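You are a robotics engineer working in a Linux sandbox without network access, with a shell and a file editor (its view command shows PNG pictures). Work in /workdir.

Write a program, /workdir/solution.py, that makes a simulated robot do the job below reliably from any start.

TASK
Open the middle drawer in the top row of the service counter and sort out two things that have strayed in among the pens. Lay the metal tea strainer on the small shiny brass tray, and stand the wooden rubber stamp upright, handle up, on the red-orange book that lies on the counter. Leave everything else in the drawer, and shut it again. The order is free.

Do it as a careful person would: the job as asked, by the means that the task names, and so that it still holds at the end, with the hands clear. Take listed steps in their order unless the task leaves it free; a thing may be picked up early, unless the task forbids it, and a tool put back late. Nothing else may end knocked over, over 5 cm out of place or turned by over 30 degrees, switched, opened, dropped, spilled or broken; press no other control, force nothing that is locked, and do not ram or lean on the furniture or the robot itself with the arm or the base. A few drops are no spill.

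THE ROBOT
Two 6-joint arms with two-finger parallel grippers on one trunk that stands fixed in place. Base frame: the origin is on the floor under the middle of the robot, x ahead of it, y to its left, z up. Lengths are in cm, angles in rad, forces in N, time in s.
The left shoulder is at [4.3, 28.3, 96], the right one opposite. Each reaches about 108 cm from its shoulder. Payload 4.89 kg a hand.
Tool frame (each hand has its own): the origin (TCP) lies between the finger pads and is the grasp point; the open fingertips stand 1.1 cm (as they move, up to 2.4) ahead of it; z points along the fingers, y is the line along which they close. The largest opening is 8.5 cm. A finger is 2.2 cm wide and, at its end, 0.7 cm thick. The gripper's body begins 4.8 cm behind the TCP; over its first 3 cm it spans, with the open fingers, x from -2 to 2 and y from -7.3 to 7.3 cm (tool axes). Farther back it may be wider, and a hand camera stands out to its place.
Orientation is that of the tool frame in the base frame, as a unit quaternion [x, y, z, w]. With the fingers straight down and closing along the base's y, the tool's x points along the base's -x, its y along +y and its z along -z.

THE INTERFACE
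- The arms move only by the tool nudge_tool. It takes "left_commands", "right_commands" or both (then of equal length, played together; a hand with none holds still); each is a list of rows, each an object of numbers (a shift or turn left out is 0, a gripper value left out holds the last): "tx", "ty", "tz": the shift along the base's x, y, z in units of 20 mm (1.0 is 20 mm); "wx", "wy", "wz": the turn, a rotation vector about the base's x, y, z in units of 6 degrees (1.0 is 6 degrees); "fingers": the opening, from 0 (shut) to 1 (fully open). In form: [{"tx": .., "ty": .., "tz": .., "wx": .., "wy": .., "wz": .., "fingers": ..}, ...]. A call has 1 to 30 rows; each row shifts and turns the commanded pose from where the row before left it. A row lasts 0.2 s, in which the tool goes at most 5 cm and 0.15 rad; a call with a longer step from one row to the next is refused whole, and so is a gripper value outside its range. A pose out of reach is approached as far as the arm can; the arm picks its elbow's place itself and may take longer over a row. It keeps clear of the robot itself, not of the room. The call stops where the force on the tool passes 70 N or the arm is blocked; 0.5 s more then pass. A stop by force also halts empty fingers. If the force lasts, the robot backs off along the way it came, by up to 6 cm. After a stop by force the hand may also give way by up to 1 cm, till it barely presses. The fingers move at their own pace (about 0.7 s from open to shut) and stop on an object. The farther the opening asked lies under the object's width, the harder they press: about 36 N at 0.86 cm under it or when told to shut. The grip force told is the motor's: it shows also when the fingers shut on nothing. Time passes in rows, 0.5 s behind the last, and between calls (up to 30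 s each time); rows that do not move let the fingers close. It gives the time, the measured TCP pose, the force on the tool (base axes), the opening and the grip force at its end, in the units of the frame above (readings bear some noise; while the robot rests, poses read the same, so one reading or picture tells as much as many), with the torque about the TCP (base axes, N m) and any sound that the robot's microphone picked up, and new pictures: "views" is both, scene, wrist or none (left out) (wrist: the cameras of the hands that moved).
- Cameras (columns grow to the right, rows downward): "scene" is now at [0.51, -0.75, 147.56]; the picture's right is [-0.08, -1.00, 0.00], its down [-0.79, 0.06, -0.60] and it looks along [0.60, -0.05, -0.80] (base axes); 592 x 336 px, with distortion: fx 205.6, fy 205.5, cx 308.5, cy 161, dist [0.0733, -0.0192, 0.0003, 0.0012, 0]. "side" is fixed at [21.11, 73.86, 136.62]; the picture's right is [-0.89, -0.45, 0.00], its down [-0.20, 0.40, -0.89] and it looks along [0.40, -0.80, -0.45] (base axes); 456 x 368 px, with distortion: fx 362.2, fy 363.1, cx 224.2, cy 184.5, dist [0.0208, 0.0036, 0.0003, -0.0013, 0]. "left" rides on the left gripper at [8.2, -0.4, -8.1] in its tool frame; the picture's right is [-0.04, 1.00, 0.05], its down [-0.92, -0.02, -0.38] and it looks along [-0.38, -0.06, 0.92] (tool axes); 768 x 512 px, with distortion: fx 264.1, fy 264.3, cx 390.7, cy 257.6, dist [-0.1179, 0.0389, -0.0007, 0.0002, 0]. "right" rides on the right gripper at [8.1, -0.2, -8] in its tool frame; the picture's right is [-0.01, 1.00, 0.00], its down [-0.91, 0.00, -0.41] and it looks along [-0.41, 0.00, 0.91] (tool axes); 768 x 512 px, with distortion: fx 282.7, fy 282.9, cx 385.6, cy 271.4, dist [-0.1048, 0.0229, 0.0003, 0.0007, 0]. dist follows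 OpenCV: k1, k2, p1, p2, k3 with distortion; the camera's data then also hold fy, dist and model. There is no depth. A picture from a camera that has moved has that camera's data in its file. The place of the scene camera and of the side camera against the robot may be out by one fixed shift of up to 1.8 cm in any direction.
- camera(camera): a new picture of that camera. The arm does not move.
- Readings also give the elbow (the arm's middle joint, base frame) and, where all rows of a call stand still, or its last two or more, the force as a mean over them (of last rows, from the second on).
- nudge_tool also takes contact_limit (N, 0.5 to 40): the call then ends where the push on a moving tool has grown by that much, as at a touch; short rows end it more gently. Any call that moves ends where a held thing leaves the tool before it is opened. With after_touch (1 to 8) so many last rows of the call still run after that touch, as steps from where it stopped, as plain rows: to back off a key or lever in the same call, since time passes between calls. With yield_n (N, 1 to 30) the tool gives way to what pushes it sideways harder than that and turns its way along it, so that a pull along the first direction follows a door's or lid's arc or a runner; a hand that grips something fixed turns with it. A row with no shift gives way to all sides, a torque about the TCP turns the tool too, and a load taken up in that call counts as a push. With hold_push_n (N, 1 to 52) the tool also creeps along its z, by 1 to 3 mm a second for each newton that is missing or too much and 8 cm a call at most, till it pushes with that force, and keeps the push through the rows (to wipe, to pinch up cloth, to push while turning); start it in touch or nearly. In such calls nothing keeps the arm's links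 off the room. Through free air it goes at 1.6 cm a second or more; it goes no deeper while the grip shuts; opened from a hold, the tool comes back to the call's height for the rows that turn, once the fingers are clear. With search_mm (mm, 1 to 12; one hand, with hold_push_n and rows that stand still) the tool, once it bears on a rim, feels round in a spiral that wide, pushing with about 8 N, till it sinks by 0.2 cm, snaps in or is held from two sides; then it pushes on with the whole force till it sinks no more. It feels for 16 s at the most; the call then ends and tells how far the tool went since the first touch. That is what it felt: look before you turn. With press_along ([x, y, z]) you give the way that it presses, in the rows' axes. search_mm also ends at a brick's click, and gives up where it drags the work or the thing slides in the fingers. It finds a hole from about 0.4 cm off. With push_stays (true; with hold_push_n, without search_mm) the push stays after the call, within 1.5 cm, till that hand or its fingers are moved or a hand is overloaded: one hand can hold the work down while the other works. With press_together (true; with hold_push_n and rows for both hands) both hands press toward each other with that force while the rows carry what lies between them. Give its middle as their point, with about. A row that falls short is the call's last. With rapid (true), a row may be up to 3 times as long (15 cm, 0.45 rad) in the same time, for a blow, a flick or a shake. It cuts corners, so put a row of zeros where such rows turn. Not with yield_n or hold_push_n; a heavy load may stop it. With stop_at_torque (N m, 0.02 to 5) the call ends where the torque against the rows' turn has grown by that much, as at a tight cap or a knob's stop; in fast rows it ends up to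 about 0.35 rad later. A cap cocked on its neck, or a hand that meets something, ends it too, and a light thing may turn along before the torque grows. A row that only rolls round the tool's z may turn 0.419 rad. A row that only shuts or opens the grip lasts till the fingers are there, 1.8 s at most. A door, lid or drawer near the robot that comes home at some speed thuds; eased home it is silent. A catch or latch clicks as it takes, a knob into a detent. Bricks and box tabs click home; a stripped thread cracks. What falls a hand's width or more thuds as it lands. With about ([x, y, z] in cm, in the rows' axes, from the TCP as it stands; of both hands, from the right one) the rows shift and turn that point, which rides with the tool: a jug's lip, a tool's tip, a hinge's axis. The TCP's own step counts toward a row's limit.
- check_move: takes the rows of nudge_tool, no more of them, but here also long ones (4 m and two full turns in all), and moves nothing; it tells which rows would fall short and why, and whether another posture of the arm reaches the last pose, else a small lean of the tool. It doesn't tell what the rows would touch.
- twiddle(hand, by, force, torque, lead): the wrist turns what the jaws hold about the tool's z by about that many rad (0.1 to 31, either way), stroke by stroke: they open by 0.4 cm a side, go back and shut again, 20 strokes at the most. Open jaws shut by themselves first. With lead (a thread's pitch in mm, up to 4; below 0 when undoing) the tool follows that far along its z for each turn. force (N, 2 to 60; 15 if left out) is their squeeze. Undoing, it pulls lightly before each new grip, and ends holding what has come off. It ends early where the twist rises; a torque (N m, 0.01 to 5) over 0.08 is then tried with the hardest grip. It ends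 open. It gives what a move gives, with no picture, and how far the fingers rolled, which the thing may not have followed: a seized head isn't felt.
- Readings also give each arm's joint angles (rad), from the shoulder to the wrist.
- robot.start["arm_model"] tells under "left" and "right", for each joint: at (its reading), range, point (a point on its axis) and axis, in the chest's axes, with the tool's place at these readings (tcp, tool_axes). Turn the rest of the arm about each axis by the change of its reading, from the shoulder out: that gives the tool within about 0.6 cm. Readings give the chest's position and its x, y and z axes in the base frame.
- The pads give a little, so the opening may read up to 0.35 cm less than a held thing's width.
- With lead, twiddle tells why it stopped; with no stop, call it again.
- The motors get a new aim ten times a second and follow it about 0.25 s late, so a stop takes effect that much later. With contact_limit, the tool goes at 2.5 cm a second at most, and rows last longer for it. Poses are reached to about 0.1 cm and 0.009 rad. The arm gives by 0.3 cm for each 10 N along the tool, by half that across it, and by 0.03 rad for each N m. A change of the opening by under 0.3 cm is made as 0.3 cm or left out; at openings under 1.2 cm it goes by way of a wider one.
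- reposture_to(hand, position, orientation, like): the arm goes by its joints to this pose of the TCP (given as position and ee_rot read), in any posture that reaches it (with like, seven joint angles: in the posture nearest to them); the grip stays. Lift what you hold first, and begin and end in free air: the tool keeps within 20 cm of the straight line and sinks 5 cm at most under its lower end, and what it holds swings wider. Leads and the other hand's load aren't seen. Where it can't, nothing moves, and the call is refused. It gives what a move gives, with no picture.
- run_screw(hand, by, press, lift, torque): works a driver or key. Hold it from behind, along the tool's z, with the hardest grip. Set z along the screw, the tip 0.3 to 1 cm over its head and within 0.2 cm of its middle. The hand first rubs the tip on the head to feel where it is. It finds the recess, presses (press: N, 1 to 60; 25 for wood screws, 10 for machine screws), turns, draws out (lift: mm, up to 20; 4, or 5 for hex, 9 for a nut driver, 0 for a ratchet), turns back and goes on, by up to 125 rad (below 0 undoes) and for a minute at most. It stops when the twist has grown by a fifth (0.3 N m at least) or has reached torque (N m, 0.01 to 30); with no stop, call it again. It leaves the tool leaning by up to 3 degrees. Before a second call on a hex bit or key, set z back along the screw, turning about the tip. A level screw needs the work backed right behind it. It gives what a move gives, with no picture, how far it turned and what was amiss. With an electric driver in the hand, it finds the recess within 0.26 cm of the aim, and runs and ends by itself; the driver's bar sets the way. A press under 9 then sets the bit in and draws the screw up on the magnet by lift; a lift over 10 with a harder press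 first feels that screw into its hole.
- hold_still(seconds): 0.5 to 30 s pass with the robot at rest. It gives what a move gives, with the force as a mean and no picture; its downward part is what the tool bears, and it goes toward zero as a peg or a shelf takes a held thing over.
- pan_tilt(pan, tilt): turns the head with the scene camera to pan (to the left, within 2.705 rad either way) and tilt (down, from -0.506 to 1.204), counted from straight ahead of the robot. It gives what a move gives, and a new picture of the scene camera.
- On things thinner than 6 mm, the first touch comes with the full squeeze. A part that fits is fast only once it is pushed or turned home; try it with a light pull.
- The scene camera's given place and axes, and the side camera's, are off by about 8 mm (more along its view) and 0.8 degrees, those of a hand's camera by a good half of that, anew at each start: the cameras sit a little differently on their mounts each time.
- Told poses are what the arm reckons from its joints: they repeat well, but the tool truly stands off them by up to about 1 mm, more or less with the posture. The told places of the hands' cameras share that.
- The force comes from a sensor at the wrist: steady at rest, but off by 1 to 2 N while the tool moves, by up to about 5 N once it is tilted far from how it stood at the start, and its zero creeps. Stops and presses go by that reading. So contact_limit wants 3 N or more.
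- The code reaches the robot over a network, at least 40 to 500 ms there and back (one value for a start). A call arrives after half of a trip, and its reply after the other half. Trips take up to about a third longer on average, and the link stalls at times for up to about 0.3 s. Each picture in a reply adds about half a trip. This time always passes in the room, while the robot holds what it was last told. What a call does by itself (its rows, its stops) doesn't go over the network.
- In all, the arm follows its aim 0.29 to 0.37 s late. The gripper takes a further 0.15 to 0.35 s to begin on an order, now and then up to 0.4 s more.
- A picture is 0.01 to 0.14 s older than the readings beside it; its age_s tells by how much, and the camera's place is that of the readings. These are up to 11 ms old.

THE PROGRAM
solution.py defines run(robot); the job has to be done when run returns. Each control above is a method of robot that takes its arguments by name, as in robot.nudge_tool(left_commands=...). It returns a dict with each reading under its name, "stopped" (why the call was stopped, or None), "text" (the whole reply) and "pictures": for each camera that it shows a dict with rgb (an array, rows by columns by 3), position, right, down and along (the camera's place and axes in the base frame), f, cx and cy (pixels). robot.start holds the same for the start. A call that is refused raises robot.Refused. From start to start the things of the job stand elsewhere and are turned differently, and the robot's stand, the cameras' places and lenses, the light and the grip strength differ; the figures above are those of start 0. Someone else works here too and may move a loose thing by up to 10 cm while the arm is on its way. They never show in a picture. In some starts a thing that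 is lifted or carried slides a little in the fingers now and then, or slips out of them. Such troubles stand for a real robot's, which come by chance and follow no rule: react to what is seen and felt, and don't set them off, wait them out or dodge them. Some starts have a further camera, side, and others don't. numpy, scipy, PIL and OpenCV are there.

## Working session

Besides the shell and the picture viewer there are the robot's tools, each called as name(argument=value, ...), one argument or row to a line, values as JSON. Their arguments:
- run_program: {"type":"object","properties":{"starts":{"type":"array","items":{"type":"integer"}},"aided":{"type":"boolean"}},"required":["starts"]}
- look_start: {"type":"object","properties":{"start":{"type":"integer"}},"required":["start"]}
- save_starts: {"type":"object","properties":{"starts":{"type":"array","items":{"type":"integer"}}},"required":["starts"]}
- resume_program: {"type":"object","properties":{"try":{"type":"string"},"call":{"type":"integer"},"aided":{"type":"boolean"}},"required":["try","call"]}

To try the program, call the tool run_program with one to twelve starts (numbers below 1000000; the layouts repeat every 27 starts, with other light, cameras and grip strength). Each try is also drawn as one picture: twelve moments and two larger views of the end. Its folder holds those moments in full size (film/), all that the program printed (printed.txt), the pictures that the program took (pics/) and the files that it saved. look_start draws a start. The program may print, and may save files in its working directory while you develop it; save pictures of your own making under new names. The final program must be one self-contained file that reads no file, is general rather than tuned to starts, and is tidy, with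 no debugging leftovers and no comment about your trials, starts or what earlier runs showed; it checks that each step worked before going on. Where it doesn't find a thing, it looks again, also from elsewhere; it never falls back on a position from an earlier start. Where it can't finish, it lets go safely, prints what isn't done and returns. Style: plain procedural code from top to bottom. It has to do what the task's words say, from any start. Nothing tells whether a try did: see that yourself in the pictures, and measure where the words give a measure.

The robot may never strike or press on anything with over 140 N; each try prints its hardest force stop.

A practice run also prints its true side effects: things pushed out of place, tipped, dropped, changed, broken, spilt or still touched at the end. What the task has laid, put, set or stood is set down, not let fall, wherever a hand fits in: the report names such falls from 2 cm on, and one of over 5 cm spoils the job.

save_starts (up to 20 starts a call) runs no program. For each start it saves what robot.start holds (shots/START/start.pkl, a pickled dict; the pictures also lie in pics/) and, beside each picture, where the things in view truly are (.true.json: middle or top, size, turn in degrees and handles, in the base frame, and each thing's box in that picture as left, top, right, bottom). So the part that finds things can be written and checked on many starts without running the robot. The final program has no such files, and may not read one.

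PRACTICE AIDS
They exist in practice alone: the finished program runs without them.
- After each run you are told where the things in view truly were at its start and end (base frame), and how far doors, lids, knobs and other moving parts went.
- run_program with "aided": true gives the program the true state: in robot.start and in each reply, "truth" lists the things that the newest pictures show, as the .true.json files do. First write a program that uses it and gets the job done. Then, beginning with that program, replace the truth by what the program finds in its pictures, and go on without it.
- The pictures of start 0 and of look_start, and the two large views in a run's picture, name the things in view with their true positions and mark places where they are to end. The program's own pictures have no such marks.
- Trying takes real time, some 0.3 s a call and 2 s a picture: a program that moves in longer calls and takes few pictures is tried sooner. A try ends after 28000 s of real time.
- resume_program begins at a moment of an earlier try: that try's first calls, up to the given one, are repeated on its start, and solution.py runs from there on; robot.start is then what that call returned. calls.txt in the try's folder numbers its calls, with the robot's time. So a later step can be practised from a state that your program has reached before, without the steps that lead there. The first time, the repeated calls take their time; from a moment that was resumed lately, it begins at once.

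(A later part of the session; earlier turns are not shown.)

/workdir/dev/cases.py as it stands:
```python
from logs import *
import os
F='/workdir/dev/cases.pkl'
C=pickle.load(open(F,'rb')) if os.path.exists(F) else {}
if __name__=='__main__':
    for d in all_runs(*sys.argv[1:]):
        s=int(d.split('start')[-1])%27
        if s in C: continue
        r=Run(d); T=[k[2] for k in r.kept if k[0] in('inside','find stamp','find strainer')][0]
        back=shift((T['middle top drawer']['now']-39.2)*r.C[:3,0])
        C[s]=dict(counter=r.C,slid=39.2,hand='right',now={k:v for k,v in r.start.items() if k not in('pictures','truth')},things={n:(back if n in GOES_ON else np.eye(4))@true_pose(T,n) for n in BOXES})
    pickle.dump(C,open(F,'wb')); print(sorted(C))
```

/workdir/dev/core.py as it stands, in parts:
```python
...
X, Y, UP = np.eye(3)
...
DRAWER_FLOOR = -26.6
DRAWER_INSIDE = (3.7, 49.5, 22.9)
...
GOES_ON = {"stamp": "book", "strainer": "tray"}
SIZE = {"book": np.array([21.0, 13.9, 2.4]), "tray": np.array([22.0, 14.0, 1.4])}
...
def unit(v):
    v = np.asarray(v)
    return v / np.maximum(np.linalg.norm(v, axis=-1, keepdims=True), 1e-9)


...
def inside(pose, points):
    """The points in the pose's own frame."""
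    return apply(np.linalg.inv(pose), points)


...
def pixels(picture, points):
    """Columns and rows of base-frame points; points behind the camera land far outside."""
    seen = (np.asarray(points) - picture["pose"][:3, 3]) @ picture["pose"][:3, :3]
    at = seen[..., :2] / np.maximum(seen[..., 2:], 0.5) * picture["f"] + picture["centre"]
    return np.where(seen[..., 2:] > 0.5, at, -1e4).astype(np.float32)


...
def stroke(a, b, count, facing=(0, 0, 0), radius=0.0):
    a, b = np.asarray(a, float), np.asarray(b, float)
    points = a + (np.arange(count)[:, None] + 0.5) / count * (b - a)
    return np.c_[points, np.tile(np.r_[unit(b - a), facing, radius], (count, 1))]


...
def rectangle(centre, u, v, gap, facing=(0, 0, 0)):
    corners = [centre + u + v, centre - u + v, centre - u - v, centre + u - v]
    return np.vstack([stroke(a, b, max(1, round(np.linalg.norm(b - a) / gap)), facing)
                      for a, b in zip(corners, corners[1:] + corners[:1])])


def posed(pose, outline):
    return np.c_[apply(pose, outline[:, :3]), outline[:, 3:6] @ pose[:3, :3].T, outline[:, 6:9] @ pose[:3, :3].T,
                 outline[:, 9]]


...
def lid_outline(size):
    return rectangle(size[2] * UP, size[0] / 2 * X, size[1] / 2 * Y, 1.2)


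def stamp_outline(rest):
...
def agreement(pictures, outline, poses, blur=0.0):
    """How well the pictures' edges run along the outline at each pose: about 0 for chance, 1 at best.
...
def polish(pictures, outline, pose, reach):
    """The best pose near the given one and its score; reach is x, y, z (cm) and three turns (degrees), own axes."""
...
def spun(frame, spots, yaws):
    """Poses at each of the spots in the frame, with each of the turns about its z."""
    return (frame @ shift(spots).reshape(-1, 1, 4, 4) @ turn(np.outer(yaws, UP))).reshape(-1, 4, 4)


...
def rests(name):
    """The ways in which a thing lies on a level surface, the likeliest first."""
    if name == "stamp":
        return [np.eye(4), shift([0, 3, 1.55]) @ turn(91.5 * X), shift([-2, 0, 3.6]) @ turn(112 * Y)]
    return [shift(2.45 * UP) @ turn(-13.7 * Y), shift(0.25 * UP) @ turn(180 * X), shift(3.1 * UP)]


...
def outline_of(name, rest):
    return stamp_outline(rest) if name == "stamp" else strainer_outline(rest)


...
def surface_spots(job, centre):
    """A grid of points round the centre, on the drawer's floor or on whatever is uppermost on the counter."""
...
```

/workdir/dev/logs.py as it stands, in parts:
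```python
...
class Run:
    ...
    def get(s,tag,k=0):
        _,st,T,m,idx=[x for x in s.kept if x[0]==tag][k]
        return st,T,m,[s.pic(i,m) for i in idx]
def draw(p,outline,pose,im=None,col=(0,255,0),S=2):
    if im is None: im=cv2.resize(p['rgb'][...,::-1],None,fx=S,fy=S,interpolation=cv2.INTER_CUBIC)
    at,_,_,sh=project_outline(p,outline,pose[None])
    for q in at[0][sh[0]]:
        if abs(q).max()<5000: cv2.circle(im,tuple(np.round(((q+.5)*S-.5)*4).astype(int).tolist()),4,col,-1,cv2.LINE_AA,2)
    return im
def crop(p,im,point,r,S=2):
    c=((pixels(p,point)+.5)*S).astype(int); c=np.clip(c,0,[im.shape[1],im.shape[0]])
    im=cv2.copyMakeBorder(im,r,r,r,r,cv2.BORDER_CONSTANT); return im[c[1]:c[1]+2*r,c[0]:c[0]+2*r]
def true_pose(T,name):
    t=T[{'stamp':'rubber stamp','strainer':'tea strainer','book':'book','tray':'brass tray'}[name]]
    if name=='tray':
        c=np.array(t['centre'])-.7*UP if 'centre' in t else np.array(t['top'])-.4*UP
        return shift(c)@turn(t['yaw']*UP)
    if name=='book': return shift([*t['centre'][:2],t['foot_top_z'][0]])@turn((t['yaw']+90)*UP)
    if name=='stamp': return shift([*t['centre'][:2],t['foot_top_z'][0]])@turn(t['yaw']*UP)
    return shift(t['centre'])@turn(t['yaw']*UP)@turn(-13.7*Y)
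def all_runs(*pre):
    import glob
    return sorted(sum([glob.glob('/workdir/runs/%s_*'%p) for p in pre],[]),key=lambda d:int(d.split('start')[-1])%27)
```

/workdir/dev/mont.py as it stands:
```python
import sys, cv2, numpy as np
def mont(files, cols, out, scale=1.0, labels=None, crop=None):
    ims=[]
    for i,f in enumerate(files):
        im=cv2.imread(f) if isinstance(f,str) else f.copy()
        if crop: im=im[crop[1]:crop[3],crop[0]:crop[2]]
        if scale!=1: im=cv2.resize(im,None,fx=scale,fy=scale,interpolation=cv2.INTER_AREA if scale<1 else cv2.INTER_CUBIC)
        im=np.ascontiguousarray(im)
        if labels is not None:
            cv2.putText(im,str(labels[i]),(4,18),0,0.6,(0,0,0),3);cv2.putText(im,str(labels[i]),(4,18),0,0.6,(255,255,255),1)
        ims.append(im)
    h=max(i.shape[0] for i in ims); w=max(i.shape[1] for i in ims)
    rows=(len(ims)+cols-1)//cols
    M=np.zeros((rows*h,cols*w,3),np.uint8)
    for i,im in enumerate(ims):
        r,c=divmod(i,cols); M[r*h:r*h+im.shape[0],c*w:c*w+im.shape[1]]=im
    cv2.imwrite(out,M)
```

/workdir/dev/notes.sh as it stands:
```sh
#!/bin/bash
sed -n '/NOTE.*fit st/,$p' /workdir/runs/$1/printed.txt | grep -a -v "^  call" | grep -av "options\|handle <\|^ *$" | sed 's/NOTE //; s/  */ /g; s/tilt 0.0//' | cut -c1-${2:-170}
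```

View /workdir/runs/012_start10/film.png

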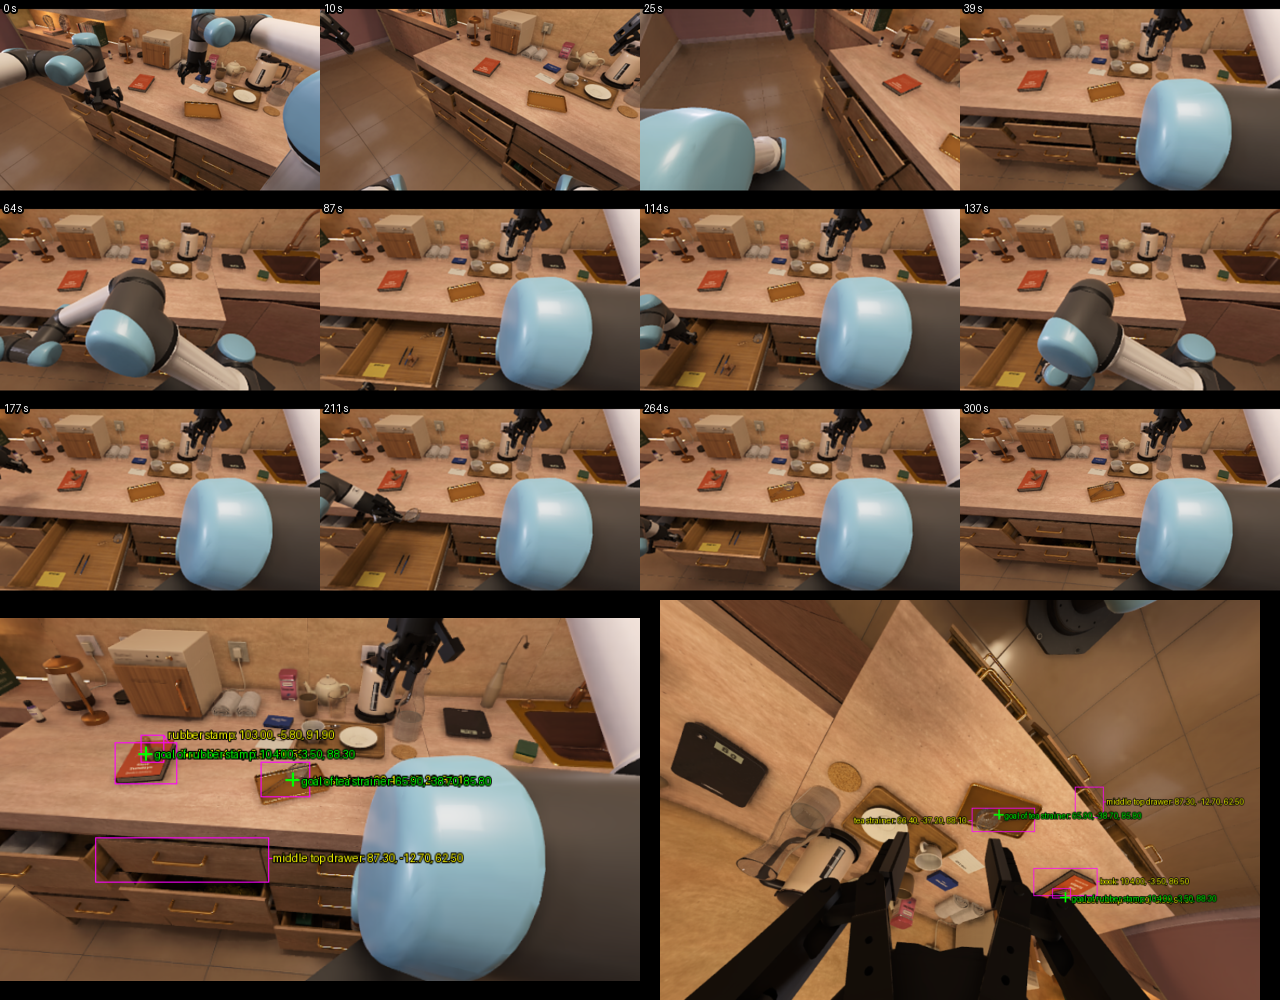

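```bash
cd /workdir && dev/notes.sh 012_start10 200; for s in 0 6 8 9 11 22 23 24 25 26; do echo "== $s"; dev/notes.sh 012_start$s 200 | grep -a "fit\|found" ; done
```

```text
80 fit strainer <[62.12 -7.64 61.17] yaw -112.2 tilt 13.7> 0.59 TRUE [62.0, -7.6, 61.1] -113.0 3
80 fit stamp <[51.19 9.79 58.72] yaw -55.7 > 0.42 TRUE [51.2, 9.7, 62.7] -56.0 0
80 plan stamp right 3.87 2.70 <[50.83 9.67 65.53] yaw -160.7 tilt 140.0> <[102.78 -5.79 94.53] yaw -162.2 tilt 140.0> 361 93 
86 still stamp <[51.24 9.76 58.72] yaw -57.4 > 0.46 TRUE [51.2, 9.7, 62.7] -56.0 0
88 still stamp <[51.29 9.81 58.72] yaw -56.6 > 0.48 TRUE [51.2, 9.7, 62.7] -56.0 0
95 still book <[103.91 -3.47 85.32] yaw -27.1 > 0.85 TRUE [104.0, -3.5, 86.5] -117.0 90
113 found book <[104. -3.56 85.32] yaw -26.4 > 0.74 TRUE [104.0, -3.5, 86.5] -115.0 90
113 found tray <[ 66.43 -37.11 85.32] yaw 73.2 > 0.48 TRUE [65.9, -38.7, 85.8] -106.0 None
113 fit stamp <[103.18 -5.92 87.72] yaw -55.7 > 0.40 TRUE [103.0, -5.8, 91.9] -57.0 0
113 plan strainer left 1.53 1.60 <[62.71 -6.19 61.99] yaw 67.8 tilt 146.3> <[ 66.34 -35.54 88.99] yaw 93.2 tilt 146.3> 75 16 
119 still strainer <[61.98 -7.43 61.17] yaw -112.1 tilt 13.7> 0.59 TRUE [62.0, -7.6, 61.1] -113.0 3
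121 still strainer <[62.07 -7.48 61.17] yaw -113.0 tilt 13.7> 0.57 TRUE [62.0, -7.6, 61.1] -113.0 3
130 still tray <[ 66.5 -36.47 85.32] yaw 74.9 > 0.81 TRUE [65.9, -38.7, 86.1] -106.0 0
147 found book <[104.2 -3.3 85.32] yaw -26.4 > 0.60 TRUE [104.0, -3.5, 86.5] -115.0 90
147 found tray <[ 65.8 -38.72 85.32] yaw 75.3 > 0.69 TRUE [65.9, -38.7, 86.1] -106.0 0
147 fit strainer <[ 69.53 -65.6 87.77] yaw 163.1 tilt 13.7> 0.55 TRUE [66.4, -37.2, 88.1] -88.0 3
147 no plan strainer 0 0 
147 no plan strainer 0 0 
Not done: laying the strainer on the tray.
cpu 19.2
== 0
68 fit strainer <[49.83 -6.93 60.37] yaw 173.9 tilt 13.7> 0.52 TRUE [49.8, -6.8, 60.4] 174.0 3
68 fit stamp <[69.27 19.51 57.92] yaw 45.1 > 0.38 TRUE [69.2, 19.4, 61.9] -135.0 0
98 found book <[97.36 17.72 84.52] yaw 8.8 > 0.75 TRUE [97.3, 17.7, 85.8] -104.0 90
98 found tray <[ 96.46 -17.99 84.52] yaw 132.9 > 0.73 TRUE [97.1, -18.6, 85.3] -47.0 0
98 fit stamp <[96.6 16.94 86.92] yaw -143.1 > 0.34 TRUE [96.6, 17.0, 91.1] -142.0 0
130 found book <[97.46 17.9 84.52] yaw 8.4 > 0.78 TRUE [97.3, 17.7, 85.8] -104.0 90
130 found tray <[ 96.91 -18.73 84.52] yaw 133.6 > 0.70 TRUE [97.1, -18.6, 85.3] -47.0 0
130 fit strainer <[ 96.42 -17.74 87.37] yaw 152.6 tilt 13.7> 0.63 TRUE [96.4, -17.8, 87.4] 153.0 3
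== 6
67 fit strainer <[78.58 12.73 61.45] yaw 112.0 tilt 13.7> 0.69 TRUE [78.5, 12.8, 61.4] 112.0 3
67 fit stamp <[55.55 37.63 59. ] yaw 20.1 > 0.47 TRUE [55.6, 37.7, 63.0] -161.0 0
96 found book <[105.76 39.25 85.6 ] yaw -0.6 > 0.83 TRUE [105.7, 39.4, 86.8] -64.0 90
96 found tray <[ 94.91 -13.76 85.6 ] yaw 102.3 > 0.24 TRUE [95.5, -15.2, 86.1] -76.0 None
96 fit stamp <[106.21 39.23 88. ] yaw -16.8 > 0.40 TRUE [106.1, 39.4, 92.2] 164.0 0
130 found book <[106.04 39.62 85.6 ] yaw -2.0 > 0.51 TRUE [105.7, 39.4, 86.8] -64.0 90
130 found tray <[ 95.23 -15.25 85.6 ] yaw 104.1 > 0.72 TRUE [95.5, -15.2, 86.4] -76.0 0
130 fit strainer <[ 95.59 -15.09 88.45] yaw 109.6 tilt 13.7> 0.64 TRUE [95.6, -15.1, 88.4] 110.0 3
== 8
65 fit strainer <[ 79.76 -60.74 60.01] yaw 158.7 tilt 13.7> 0.43 TRUE [79.8, -60.7, 60.0] 158.0 3
65 fit strainer <[ 59.62 -39.63 57.81] yaw 178.6 tilt 180.0> 0.31 TRUE [79.8, -60.7, 60.0] 158.0 3
65 fit strainer <[ 71.5 -60.65 60.66] yaw 15.3 > 0.34 TRUE [79.8, -60.7, 60.0] 158.0 3
65 fit stamp <[ 77.49 -36.01 57.56] yaw -48.4 > 0.47 TRUE [77.4, -36.0, 61.5] 131.0 0
94 found book <[108.34 -22.45 84.16] yaw -6.7 > 0.72 TRUE [108.2, -22.3, 85.3] -83.0 90
94 found tray <[103.71 -77.55 84.16] yaw -178.4 > 0.23 TRUE [96.2, -79.8, 84.6] 152.0 None
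94 fit stamp <[108.54 -22.43 86.56] yaw 143.3 > 0.40 TRUE [108.4, -22.4, 90.7] 143.0 0
127 found book <[108.14 -21.98 84.16] yaw -5.6 > 0.72 TRUE [108.2, -22.3, 85.3] -83.0 90
127 found tray <[ 96.09 -79.95 84.16] yaw 151.9 > 0.72 TRUE [96.2, -79.8, 84.9] 152.0 0
127 fit strainer <[ 95.99 -79.43 87.01] yaw 158.1 tilt 13.7> 0.53 TRUE [96.1, -79.5, 87.0] 158.0 3
== 9
69 fit strainer <[ 70.63 -17.18 60.79] yaw 160.7 tilt 13.7> 0.60 TRUE [70.9, -17.1, 60.8] 161.0 3
69 fit stamp <[51.96 11.48 58.34] yaw -171.8 > 0.42 TRUE [52.0, 11.4, 62.4] 6.0 0
101 found book <[95.57 20.72 84.94] yaw -177.4 > 0.81 TRUE [95.4, 20.9, 86.2] -71.0 90
101 found tray <[84.08 -4.47 84.94] yaw 137.9 > 0.75 TRUE [84.1, -4.8, 85.8] 140.0 0
101 fit stamp <[95.72 20.91 87.34] yaw 21.2 > 0.39 TRUE [95.6, 20.9, 91.6] 16.0 0
133 found book <[95.47 20.78 84.94] yaw 3.2 > 0.79 TRUE [95.4, 20.9, 86.2] -71.0 90
133 found tray <[84.04 -4.98 84.94] yaw 140.2 > 0.70 TRUE [84.1, -4.8, 85.8] 140.0 0
133 fit strainer <[84.27 -4.22 87.79] yaw 138.6 tilt 13.7> 0.61 TRUE [84.1, -4.2, 87.8] 139.0 3
== 11
68 fit strainer <[ 44.81 -29.15 60.9 ] yaw 163.0 tilt 13.7> 0.44 TRUE [45.0, -29.0, 60.9] 163.0 3
68 fit strainer <[ 45. -10.74 58.7 ] yaw 171.6 tilt 180.0> 0.36 TRUE [45.0, -29.0, 60.9] 163.0 3
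68 fit strainer <[ 44.99 -28.9 61.55] yaw 167.8 > 0.38 TRUE [45.0, -29.0, 60.9] 163.0 3
68 fit stamp <[65.87 6.29 58.45] yaw 106.3 > 0.45 TRUE [66.0, 6.3, 62.4] 104.0 0
99 found book <[98.59 0.29 85.05] yaw 4.3 > 0.75 TRUE [98.5, 0.4, 86.2] -78.0 90
99 found tray <[ 80.05 -45.59 85.05] yaw -10.7 > 0.58 TRUE [80.3, -45.4, 85.5] 170.0 None
99 fit stamp <[98.68 0.27 87.45] yaw -85.6 > 0.40 TRUE [98.7, 0.3, 91.6] 93.0 0
129 found book <[98.67 0.25 85.05] yaw 3.8 > 0.73 TRUE [98.5, 0.4, 86.2] -78.0 90
129 found tray <[ 80.01 -45.55 85.05] yaw -9.7 > 0.71 TRUE [80.3, -45.4, 85.8] 170.0 0
129 fit strainer <[ 79.92 -46.23 87.9 ] yaw 164.0 tilt 13.7> 0.61 TRUE [79.9, -46.2, 87.9] 163.0 3
== 22
68 fit strainer <[ 55.9 -20.53 61.68] yaw -150.6 tilt 13.7> 0.65 TRUE [55.8, -20.5, 61.6] -150.0 3
68 fit stamp <[60.81 8.54 59.23] yaw -159.3 > 0.47 TRUE [60.8, 8.5, 63.1] -159.0 0
100 found book <[96.96 10.81 85.83] yaw -3.1 > 0.72 TRUE [97.0, 11.0, 87.0] -91.0 90
100 found tray <[ 86.95 -36.05 85.83] yaw 115.4 > 0.32 TRUE [87.5, -37.6, 86.2] 117.0 None
100 fit stamp <[97.05 11.03 88.23] yaw -166.0 > 0.35 TRUE [97.0, 11.1, 92.3] -167.0 0
132 found book <[97.2 10.9 85.83] yaw 176.4 > 0.53 TRUE [97.0, 11.0, 87.0] -91.0 90
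132 found tray <[ 87.37 -37.65 85.83] yaw 117.9 > 0.70 TRUE [87.6, -37.6, 86.5] 117.0 0
132 fit strainer <[ 87.6 -37.84 88.68] yaw 116.4 tilt 13.7> 0.64 TRUE [87.6, -37.9, 88.6] 116.0 3
== 23
73 fit strainer <[61.32 -8.86 61.36] yaw 75.2 tilt 13.7> 0.58 TRUE [61.2, -8.7, 61.3] 75.0 3
73 fit stamp <[58.05 9.59 58.91] yaw 26.6 > 0.37 TRUE [58.1, 9.6, 62.8] -155.0 0
103 found book <[91.83 21.83 85.51] yaw 5.9 > 0.79 TRUE [91.8, 22.0, 86.7] -72.0 90
103 found tray <[73.14 -8.43 85.51] yaw 159.3 > 0.49 TRUE [73.7, -9.8, 86.2] 160.0 0
103 fit stamp <[92.17 21.8 87.91] yaw -145.2 > 0.37 TRUE [92.1, 21.8, 92.0] -143.0 0
135 found book <[91.94 21.9 85.51] yaw 6.2 > 0.75 TRUE [91.8, 22.0, 86.7] -72.0 90
135 found tray <[73.48 -9.78 85.51] yaw 159.9 > 0.74 TRUE [73.7, -9.8, 86.2] 160.0 0
135 fit strainer <[73.03 -8.56 88.36] yaw 160.5 tilt 13.7> 0.60 TRUE [73.1, -8.5, 88.3] 160.0 3
== 24
71 fit strainer <[ 59.45 -16.7 61.7 ] yaw 171.0 tilt 13.7> 0.56 TRUE [59.6, -16.6, 61.6] 172.0 3
71 fit stamp <[57.3 9.9 59.25] yaw 57.2 > 0.35 TRUE [57.3, 9.9, 63.2] 56.0 0
102 found book <[91.56 14.59 85.85] yaw -4.2 > 0.73 TRUE [91.7, 14.7, 87.0] -82.0 90
102 found tray <[ 97.35 -13.43 85.85] yaw 97.5 > 0.71 TRUE [97.8, -14.1, 86.6] 97.0 0
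102 fit stamp <[91.78 14.72 88.25] yaw 12.6 > 0.32 TRUE [91.8, 14.7, 92.4] 10.0 0
102 fit stamp <[89.37 7.41 89.8 ] yaw 174.9 tilt 91.5> 0.24 TRUE [91.8, 14.7, 92.4] 10.0 0
102 fit stamp <[82.13 11.18 91.85] yaw -91.5 tilt 112.0> 0.17 TRUE [91.8, 14.7, 92.4] 10.0 0
133 found book <[91.69 14.59 85.85] yaw 175.5 > 0.76 TRUE [91.7, 14.7, 87.0] -82.0 90
133 found tray <[ 97.45 -14.18 85.85] yaw 96.5 > 0.67 TRUE [97.8, -14.1, 86.6] 97.0 0
133 fit strainer <[ 97.27 -13.54 88.7 ] yaw 112.6 tilt 13.7> 0.57 TRUE [97.3, -13.5, 88.6] 111.0 0
== 25
71 fit strainer <[ 53.57 -19.43 61.39] yaw 18.5 tilt 13.7> 0.60 TRUE [53.7, -19.4, 61.4] 19.0 3
71 fit stamp <[31.29 -6.85 58.94] yaw 88.0 > 0.37 TRUE [31.3, -6.9, 62.9] -92.0 0
102 found book <[91.13 5.41 85.54] yaw -8.5 > 0.81 TRUE [91.1, 5.5, 86.8] -95.0 90
102 found tray <[ 88.38 -24.12 85.54] yaw 96.5 > 0.77 TRUE [88.7, -24.9, 86.3] -84.0 0
102 fit stamp <[91.12 5.5 87.94] yaw -160.7 > 0.39 TRUE [91.1, 5.5, 92.1] 19.0 0
133 found book <[90.98 5.52 85.54] yaw 171.2 > 0.81 TRUE [91.1, 5.5, 86.8] -95.0 90
133 found tray <[ 88.48 -24.84 85.54] yaw 97.3 > 0.69 TRUE [88.7, -24.9, 86.3] -84.0 0
133 fit strainer <[ 88.46 -23.86 88.39] yaw 96.7 tilt 13.7> 0.66 TRUE [88.4, -24.0, 88.4] 98.0 3
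== 26
68 fit strainer <[ 40.62 -14.48 60.11] yaw 91.2 tilt 13.7> 0.52 TRUE [40.9, -14.5, 60.2] 92.0 3
68 fit stamp <[57.01 -7.57 57.66] yaw 126.4 > 0.48 TRUE [57.1, -7.5, 61.7] -53.0 0
99 found book <[93.13 23.46 84.26] yaw 170.8 > 0.79 TRUE [93.1, 23.6, 85.5] -80.0 90
99 found tray <[ 92.59 -13.66 84.26] yaw 115.6 > 0.76 TRUE [92.7, -14.3, 85.1] 116.0 0
99 fit stamp <[93.45 23.5 86.66] yaw 36.5 > 0.41 TRUE [93.4, 23.5, 90.9] 35.0 0
131 found book <[93.17 23.4 84.26] yaw 170.5 > 0.82 TRUE [93.1, 23.6, 85.5] -80.0 90
131 found tray <[ 92.44 -14.45 84.26] yaw 116.3 > 0.74 TRUE [92.7, -14.3, 85.1] 116.0 0
131 fit strainer <[ 92.6 -13.64 87.11] yaw -66.2 tilt 13.7> 0.62 TRUE [92.6, -13.7, 87.2] -66.0 3
```

```bash
cd /workdir/dev && cat > t16.py <<'E'
from logs import *
ims=[]
for d,tag,k in (('012_start10','still tray',0),('012_start23','still tray',0),('012_start0','find stamp',1),('012_start24','find strainer',1),('012_start9','find stamp',1),('011_start16','still tray',0)):
    r=Run(d); st,T,m,ps=r.get(tag,k); P=true_pose(T,'tray'); P[2,3]=r.C[2,3]
    p=min(ps,key=lambda p:np.linalg.norm(pixels(p,P[:3,3])-p['centre']))
    S=3 if 'find' in tag else 1.5
    im=draw(p,lid_outline(SIZE['tray']),P,S=S); ims.append(crop(p,im,P[:3,3],300,S))
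    print(T['brass tray'], r.C[2,3])
mont(ims,3,'m0.png',0.8)
E
python3 t16.py
```

```text
{'name': 'brass tray', 'centre': [65.9, -38.7, 86.1], 'size': [22.0, 14.0, 1.4], 'yaw': -106.0, 'tilt': 0, 'foot_top_z': [85.4, 86.8]} 85.4
{'name': 'brass tray', 'centre': [73.7, -9.8, 86.2], 'size': [22.0, 14.0, 1.4], 'yaw': 160.0, 'tilt': 0, 'foot_top_z': [85.5, 86.9]} 85.5
{'name': 'brass tray', 'centre': [97.1, -18.6, 85.3], 'size': [22.0, 14.0, 1.4], 'yaw': -47.0, 'tilt': 0, 'foot_top_z': [84.6, 86.0]} 84.60000000000001
{'name': 'brass tray', 'centre': [97.8, -14.1, 86.6], 'size': [22.0, 14.0, 1.4], 'yaw': 97.0, 'tilt': 0, 'foot_top_z': [85.9, 87.3]} 85.9
{'name': 'brass tray', 'centre': [84.1, -4.8, 85.8], 'size': [22.0, 14.0, 1.4], 'yaw': 140.0, 'tilt': 0, 'foot_top_z': [85.1, 86.5]} 85.10000000000001
{'name': 'brass tray', 'centre': [90.6, -3.2, 85.5], 'size': [22.0, 14.0, 1.4], 'yaw': -48.0, 'tilt': 0, 'foot_top_z': [84.8, 86.2]} 84.8
```

View /workdir/dev/m0.png

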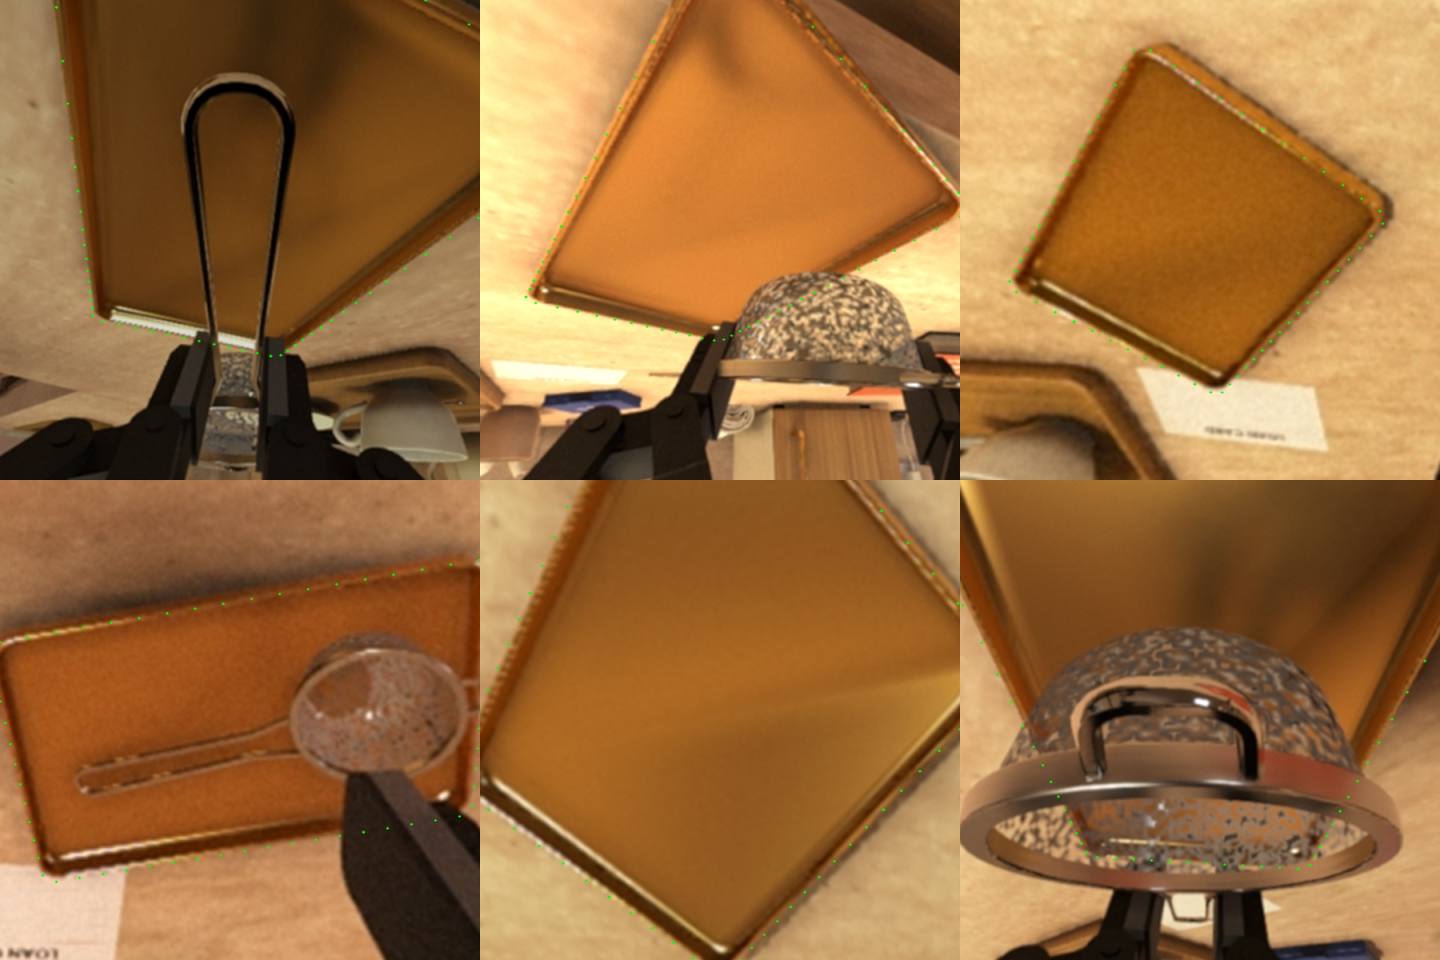

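```bash
cd /workdir/dev && python3 cases.py 011 012 && cat > t17.py <<'E'
from logs import *
def walls(hx,hy,z,sign,gap=1.2):
    out=[]
    for n,t,a,b in ((X,Y,hx,hy),(-X,Y,hx,hy),(Y,X,hy,hx),(-Y,X,hy,hx)):
        out.append(stroke(a*n-(b-.6)*t+z*UP,a*n+(b-.6)*t+z*UP,round(2*b/gap),sign*n))
    return np.vstack(out)
ds=np.arange(-1.0,0.41,0.1); 
for name in ('tray','book'):
  zs=np.arange(0,SIZE[name][2]+.3,0.2)
  A={1:0,-1:0};n=0
  for d in all_runs('012')[:8]:
    r=Run(d)
    for tag,k in (('counter',0),('find '+('strainer' if name=='tray' else 'stamp'),1)):
        st,T,m,ps=r.get(tag,k); T=r.kept[1][2] if name=='book' else T
        P=true_pose(T,name); P[2,3]=st['counter'][2,3]
        if name=='book':
            B=[x for x in r.kept if x[0]=='handle'][0][1]['things']['book']; P[:3,:3]=B[:3,:3]
        for s in A:
            A[s]=A[s]+np.array([[agreement(ps,walls(SIZE[name][0]/2+e,SIZE[name][1]/2+e,z,s),P[None])[0] for e in ds] for z in zs])
        n+=1
  for s in A:
    print(name,'near' if s==1 else 'far'); print('     ',ds)
    for z,row in zip(zs[::-1],(A[s]/n)[::-1]): print('%.1f'%z,(row*100).round().astype(int))
E
python3 t17.py
```

```text
[0, 1, 2, 3, 4, 5, 6, 7, 8, 9, 10, 11, 12, 13, 14, 15, 16, 17, 18, 19, 20, 21, 22, 23, 24, 25, 26]
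tray near
      [-1.  -0.9 -0.8 -0.7 -0.6 -0.5 -0.4 -0.3 -0.2 -0.1 -0.   0.1  0.2  0.3  0.4]
1.6 [25 30 36 41 45 49 54 59 63 62 60 58 57 55 53]
1.4 [30 35 41 45 50 54 59 63 64 63 61 59 58 56 53]
1.2 [35 40 45 50 54 58 62 65 65 63 62 61 60 57 54]
1.0 [38 43 49 53 56 60 64 66 65 64 64 63 61 57 54]
0.8 [42 47 52 56 59 63 65 66 66 65 65 64 61 58 55]
0.6 [45 50 54 58 61 64 66 67 67 67 67 65 62 58 54]
0.4 [48 52 57 60 63 65 67 68 69 69 68 65 61 57 54]
0.2 [50 55 59 62 64 67 69 70 70 69 67 64 60 56 52]
0.0 [53 57 61 63 66 69 70 71 70 69 66 62 58 54 50]
tray far
      [-1.  -0.9 -0.8 -0.7 -0.6 -0.5 -0.4 -0.3 -0.2 -0.1 -0.   0.1  0.2  0.3  0.4]
1.6 [72 74 76 79 80 82 83 82 80 76 70 61 52 42 35]
1.4 [71 73 75 77 79 81 82 84 83 81 78 72 64 54 45]
1.2 [69 72 74 75 76 78 80 82 84 83 81 78 73 65 56]
1.0 [66 70 73 74 75 76 77 79 81 82 82 80 77 72 65]
0.8 [63 67 70 73 74 75 76 77 77 79 80 80 78 75 70]
0.6 [58 63 67 70 72 74 75 76 76 76 76 77 77 76 73]
0.4 [53 58 63 67 70 72 73 74 75 74 74 74 74 74 72]
0.2 [46 52 58 62 66 69 71 72 73 73 73 73 72 71 71]
0.0 [38 44 51 57 61 65 68 69 71 72 72 72 71 70 69]
book near
      [-1.  -0.9 -0.8 -0.7 -0.6 -0.5 -0.4 -0.3 -0.2 -0.1 -0.   0.1  0.2  0.3  0.4]
2.6 [19 20 24 29 35 43 51 59 66 72 74 74 72 70 67]
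2.4 [21 24 28 35 42 50 58 65 70 74 74 73 70 68 65]
2.2 [24 28 34 40 48 56 62 68 73 74 73 71 68 66 63]
2.0 [27 32 39 46 53 60 66 70 73 73 70 67 66 65 62]
1.8 [31 36 43 50 56 62 67 70 71 70 67 65 65 64 62]
1.6 [35 40 47 53 59 63 67 68 67 66 65 66 66 66 64]
1.4 [38 43 49 54 59 63 64 64 64 65 67 69 69 69 66]
1.2 [40 45 50 55 58 61 62 63 65 69 71 72 73 72 68]
1.0 [41 45 50 54 57 59 62 66 71 74 75 76 76 74 70]
0.8 [42 46 51 54 57 62 66 72 76 77 78 79 79 76 70]
0.6 [43 47 52 56 61 66 72 76 78 78 80 81 81 76 70]
0.4 [45 49 55 60 65 71 75 78 78 80 82 83 80 74 68]
0.2 [47 52 58 63 69 74 77 78 79 82 84 83 78 71 64]
0.0 [50 55 62 67 72 75 77 78 81 84 84 81 74 66 60]
book far
      [-1.  -0.9 -0.8 -0.7 -0.6 -0.5 -0.4 -0.3 -0.2 -0.1 -0.   0.1  0.2  0.3  0.4]
2.6 [30 35 41 48 55 61 67 72 75 75 72 67 62 56 49]
2.4 [26 28 32 38 45 52 59 66 71 74 75 72 68 63 58]
2.2 [25 26 27 30 35 41 49 57 63 68 71 73 71 67 63]
2.0 [23 24 25 26 29 33 39 47 53 59 64 68 69 68 65]
1.8 [19 21 22 24 27 29 32 38 44 50 55 59 62 64 63]
1.6 [14 16 18 20 23 25 28 32 36 41 46 50 54 56 58]
1.4 [ 9 11 13 15 19 21 24 28 31 34 38 43 46 48 51]
1.2 [ 6  7  9 11 14 17 20 23 26 29 33 36 39 42 44]
1.0 [ 4  5  6  8 10 13 15 19 22 25 28 31 34 36 38]
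0.8 [ 3  4  5  6  8 10 12 15 18 21 23 26 29 31 34]
0.6 [ 3  3  3  4  6  8  9 12 15 17 20 22 25 27 29]
0.4 [ 2  3  3  3  5  6  8 10 13 14 17 19 21 23 25]
0.2 [ 2  2  2  3  4  5  6  9 11 12 15 17 18 20 21]
0.0 [ 1  1  1  2  3  4  5  8  9 11 13 15 16 17 18]
```

```bash
cd /workdir/dev && cat > t18.py <<'E'
from logs import *
def slab_outline(size):
    u,v=size[0]/2*X,size[1]/2*Y
    feet=[stroke(a-b,a+b,round(np.linalg.norm(b)/0.6),unit(a)) for a,b in ((u,v),(-u,v),(v,u),(-v,u))]
    return np.vstack(feet+[rectangle(size[2]*UP,u,v,1.2)])
def halo(size):
    u,v=(size[0]/2+.8)*X,(size[1]/2+.8)*Y
    return np.vstack([stroke(a-b+z*UP,a+b+z*UP,round(np.linalg.norm(b)/0.6),s*unit(a)) for a,b in ((u,v),(-u,v),(v,u),(-v,u)) for s,z in ((1,0),(-1,size[2]))])
NEW={'tray':np.array([21.6,13.6,1.3]),'book':np.array([20.9,13.8,2.4])}
ag=core.agreement
res={}
for d in all_runs('011','012'):
    r=Run(d); B=[x for x in r.kept if x[0]=='handle'][0][1]['things']['book']
    for tag,k in (('counter',0),('find strainer',1),('find stamp',1),('still tray',0),('still book',0)):
        st,T,m,ps=r.get(tag,k)
        for name in NEW:
            if tag.startswith('still') and name not in tag: continue
            P=true_pose(T,name); P[2,3]=st['counter'][2,3]
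            if name=='book': P[:3,:3]=B[:3,:3]
            row=[]
            for mode in range(3):
                core.agreement=ag if mode<2 else (lambda p,o,q,b=0:ag(p,o,q,b)-.5*ag(p,halo(NEW[name]),q,b))
                Q,s=polish(ps,lid_outline(SIZE[name]) if mode==0 else slab_outline(NEW[name]),P,(1.5,1.5,0,0,0,5))
                row+=[np.linalg.norm((Q-P)[:3,3]),s]
            res.setdefault((name,tag),[]).append(row)
for k,v in res.items():
    v=np.array(v); print(k,'err mean',v[:,::2].mean(0),'max',v[:,::2].max(0),'score min',v[:,1::2].min(0),'mean',v[:,1::2].mean(0))
E
python3 t18.py
```

```text
('tray', 'counter') err mean [0.22 0.11 0.09] max [0.64 0.26 0.22] score min [0.62 0.64 0.43] mean [0.69 0.71 0.48]
('book', 'counter') err mean [0.18 0.14 0.15] max [0.32 0.27 0.27] score min [0.71 0.74 0.45] mean [0.74 0.77 0.54]
('tray', 'find strainer') err mean [0.23 0.1  0.12] max [0.4  0.27 0.35] score min [0. 0. 0.] mean [0.66 0.7  0.58]
('book', 'find strainer') err mean [0.21 0.16 0.17] max [0.46 0.42 0.49] score min [0. 0. 0.] mean [0.68 0.73 0.61]
('tray', 'find stamp') err mean [0.96 0.31 0.42] max [1.65 0.79 0.79] score min [0.15 0.17 0.13] mean [0.59 0.62 0.48]
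('book', 'find stamp') err mean [0.15 0.11 0.14] max [0.27 0.22 0.27] score min [0.71 0.75 0.61] mean [0.76 0.78 0.66]
('tray', 'still tray') err mean [0.32 0.12 0.13] max [1.06 0.24 0.27] score min [0.52 0.52 0.49] mean [0.66 0.71 0.65]
('book', 'still book') err mean [0.12 0.14 0.16] max [0.39 0.32 0.56] score min [0.57 0.58 0.45] mean [0.66 0.65 0.6 ]
```

```bash
cd /workdir/dev && cat > t19.py <<'E'
from logs import *
ims=[]
for d,tag,k in (('012_start0','find stamp',0),('012_start24','find stamp',0),('012_start24','find stamp',1),('012_start22','find stamp',1),('012_start24','still stamp',0),('012_start0','still stamp',1),('012_start24','still book',0),('012_start10','still book',0)):
    r=Run(d); st,T,m,ps=r.get(tag,k); P=true_pose(T,'stamp')
    p=ps[min(1,len(ps)-1)]
    S=3 if 'find' in tag else 1.5
    im=draw(p,stamp_outline(np.eye(4)),P,S=S); ims.append(crop(p,im,P[:3,3]+3*UP,180,S))
mont(ims,4,'m0.png',1)
E
python3 t19.py
```

```text
(no output)
```

View /workdir/dev/m0.png

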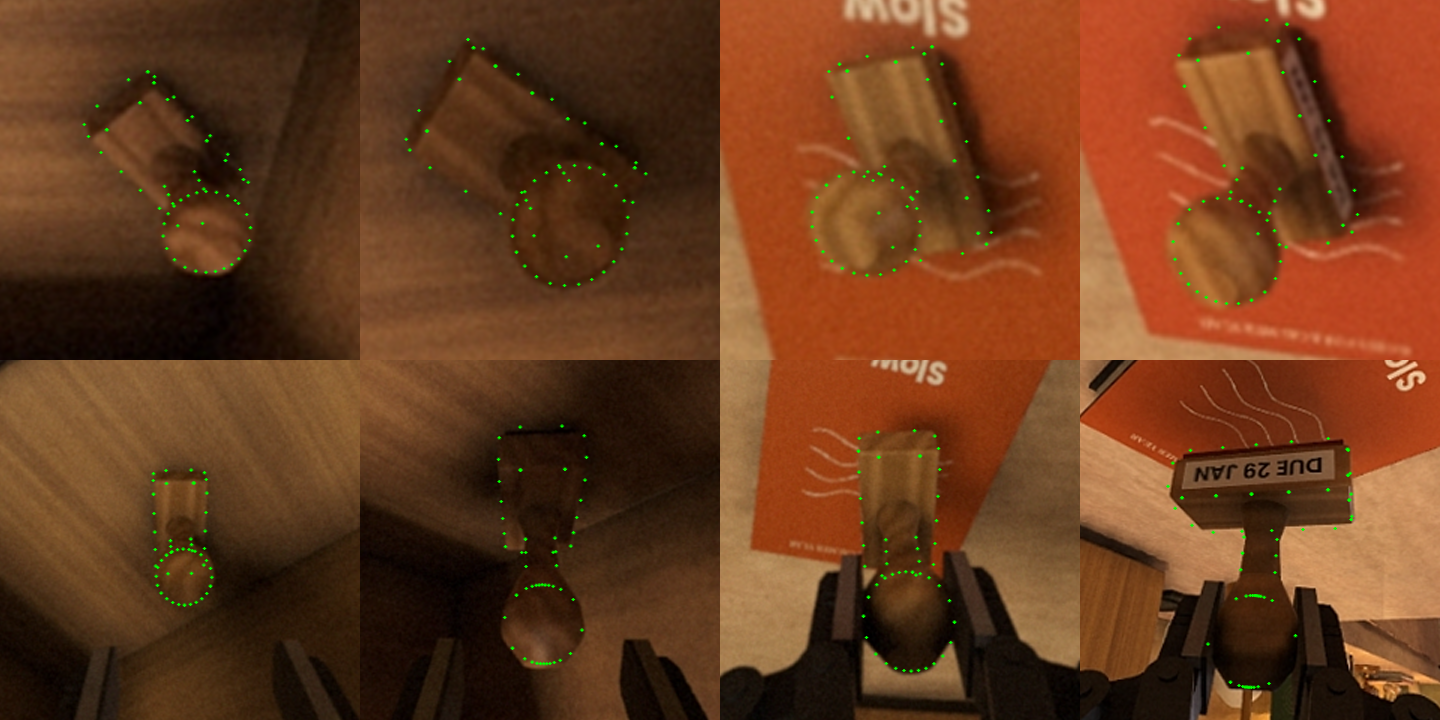

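```bash
cd /workdir/dev && cat > t20.py <<'E'
from logs import *
import time
def parts_of(name,rest):
    o=outline_of(name,rest)
    if name=='stamp':
        own=posed(np.linalg.inv(rest),o); k=np.abs(own[:-30,3:6]).argmax(1)
        return [o[-24:],o[:-30][k==0],o[:-30][k==1],o[:-30][k==2],o[-30:-24]]
    return [o[-42:],o[:14],o[14:28],o[28:32]]
out=[]
for d in all_runs('011','012')[int(sys.argv[1])::2]:
    r=Run(d); album=r.get('counter')[3]
    for tag,k in (('find stamp',0),('find stamp',1),('find strainer',-1)):
        st,T,m,ps=r.get(tag,k); job=dict(st)
        if k==0: centre=np.array([np.mean(DRAWER_INSIDE[:2])-job['slid'],0,DRAWER_FLOOR])
        else:
            x,y,z=inside(job['counter'],job['things'][tag[5:]][:3,3]); centre=np.array([np.clip(x,10,24),y,0])
        spots=surface_spots(job,centre)
        for name in GOES_ON:
            P=true_pose(T,name)
            poses=spun(job['counter'],spots,np.arange(0,360,15 if name=='stamp' else 8))
            for ri,rest in enumerate(rests(name)):
                o=outline_of(name,rest); pp=parts_of(name,rest)
                scores=agreement(ps,o,poses,.25)
                for j in range(12):
                    i=np.argmax(scores); best=poses[i]; c=scores[i]
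                    Q,s=polish(ps,o,best,(.7,.7,0,0,0,6))
                    scores[(np.linalg.norm(poses[:,:3,3]-best[:3,3],axis=1)<3)&(poses[:,:3,0]@best[:3,0]>.9)]=-1
                    out.append(dict(d=d,set=(tag,k),name=name,rest=ri,rank=j,coarse=c,score=s,pose=Q@rest,true=P,job=job,parts=[agreement(ps,x,Q[None])[0] for x in pp],each=[agreement([p],o,Q[None])[0] for p in ps],album=agreement(album,o,Q[None])[0],
                      blurred=agreement(ps,o,Q[None],.8)[0]))
pickle.dump(out,open('fp%s.pkl'%sys.argv[1],'wb'))
E
(time python3 t20.py 0) 2>&1 | tail -5 & (python3 t20.py 1 2>&1 | tail -5); wait
```

```text
real	5m54.216s
user	5m50.021s
sys	0m0.415s
```

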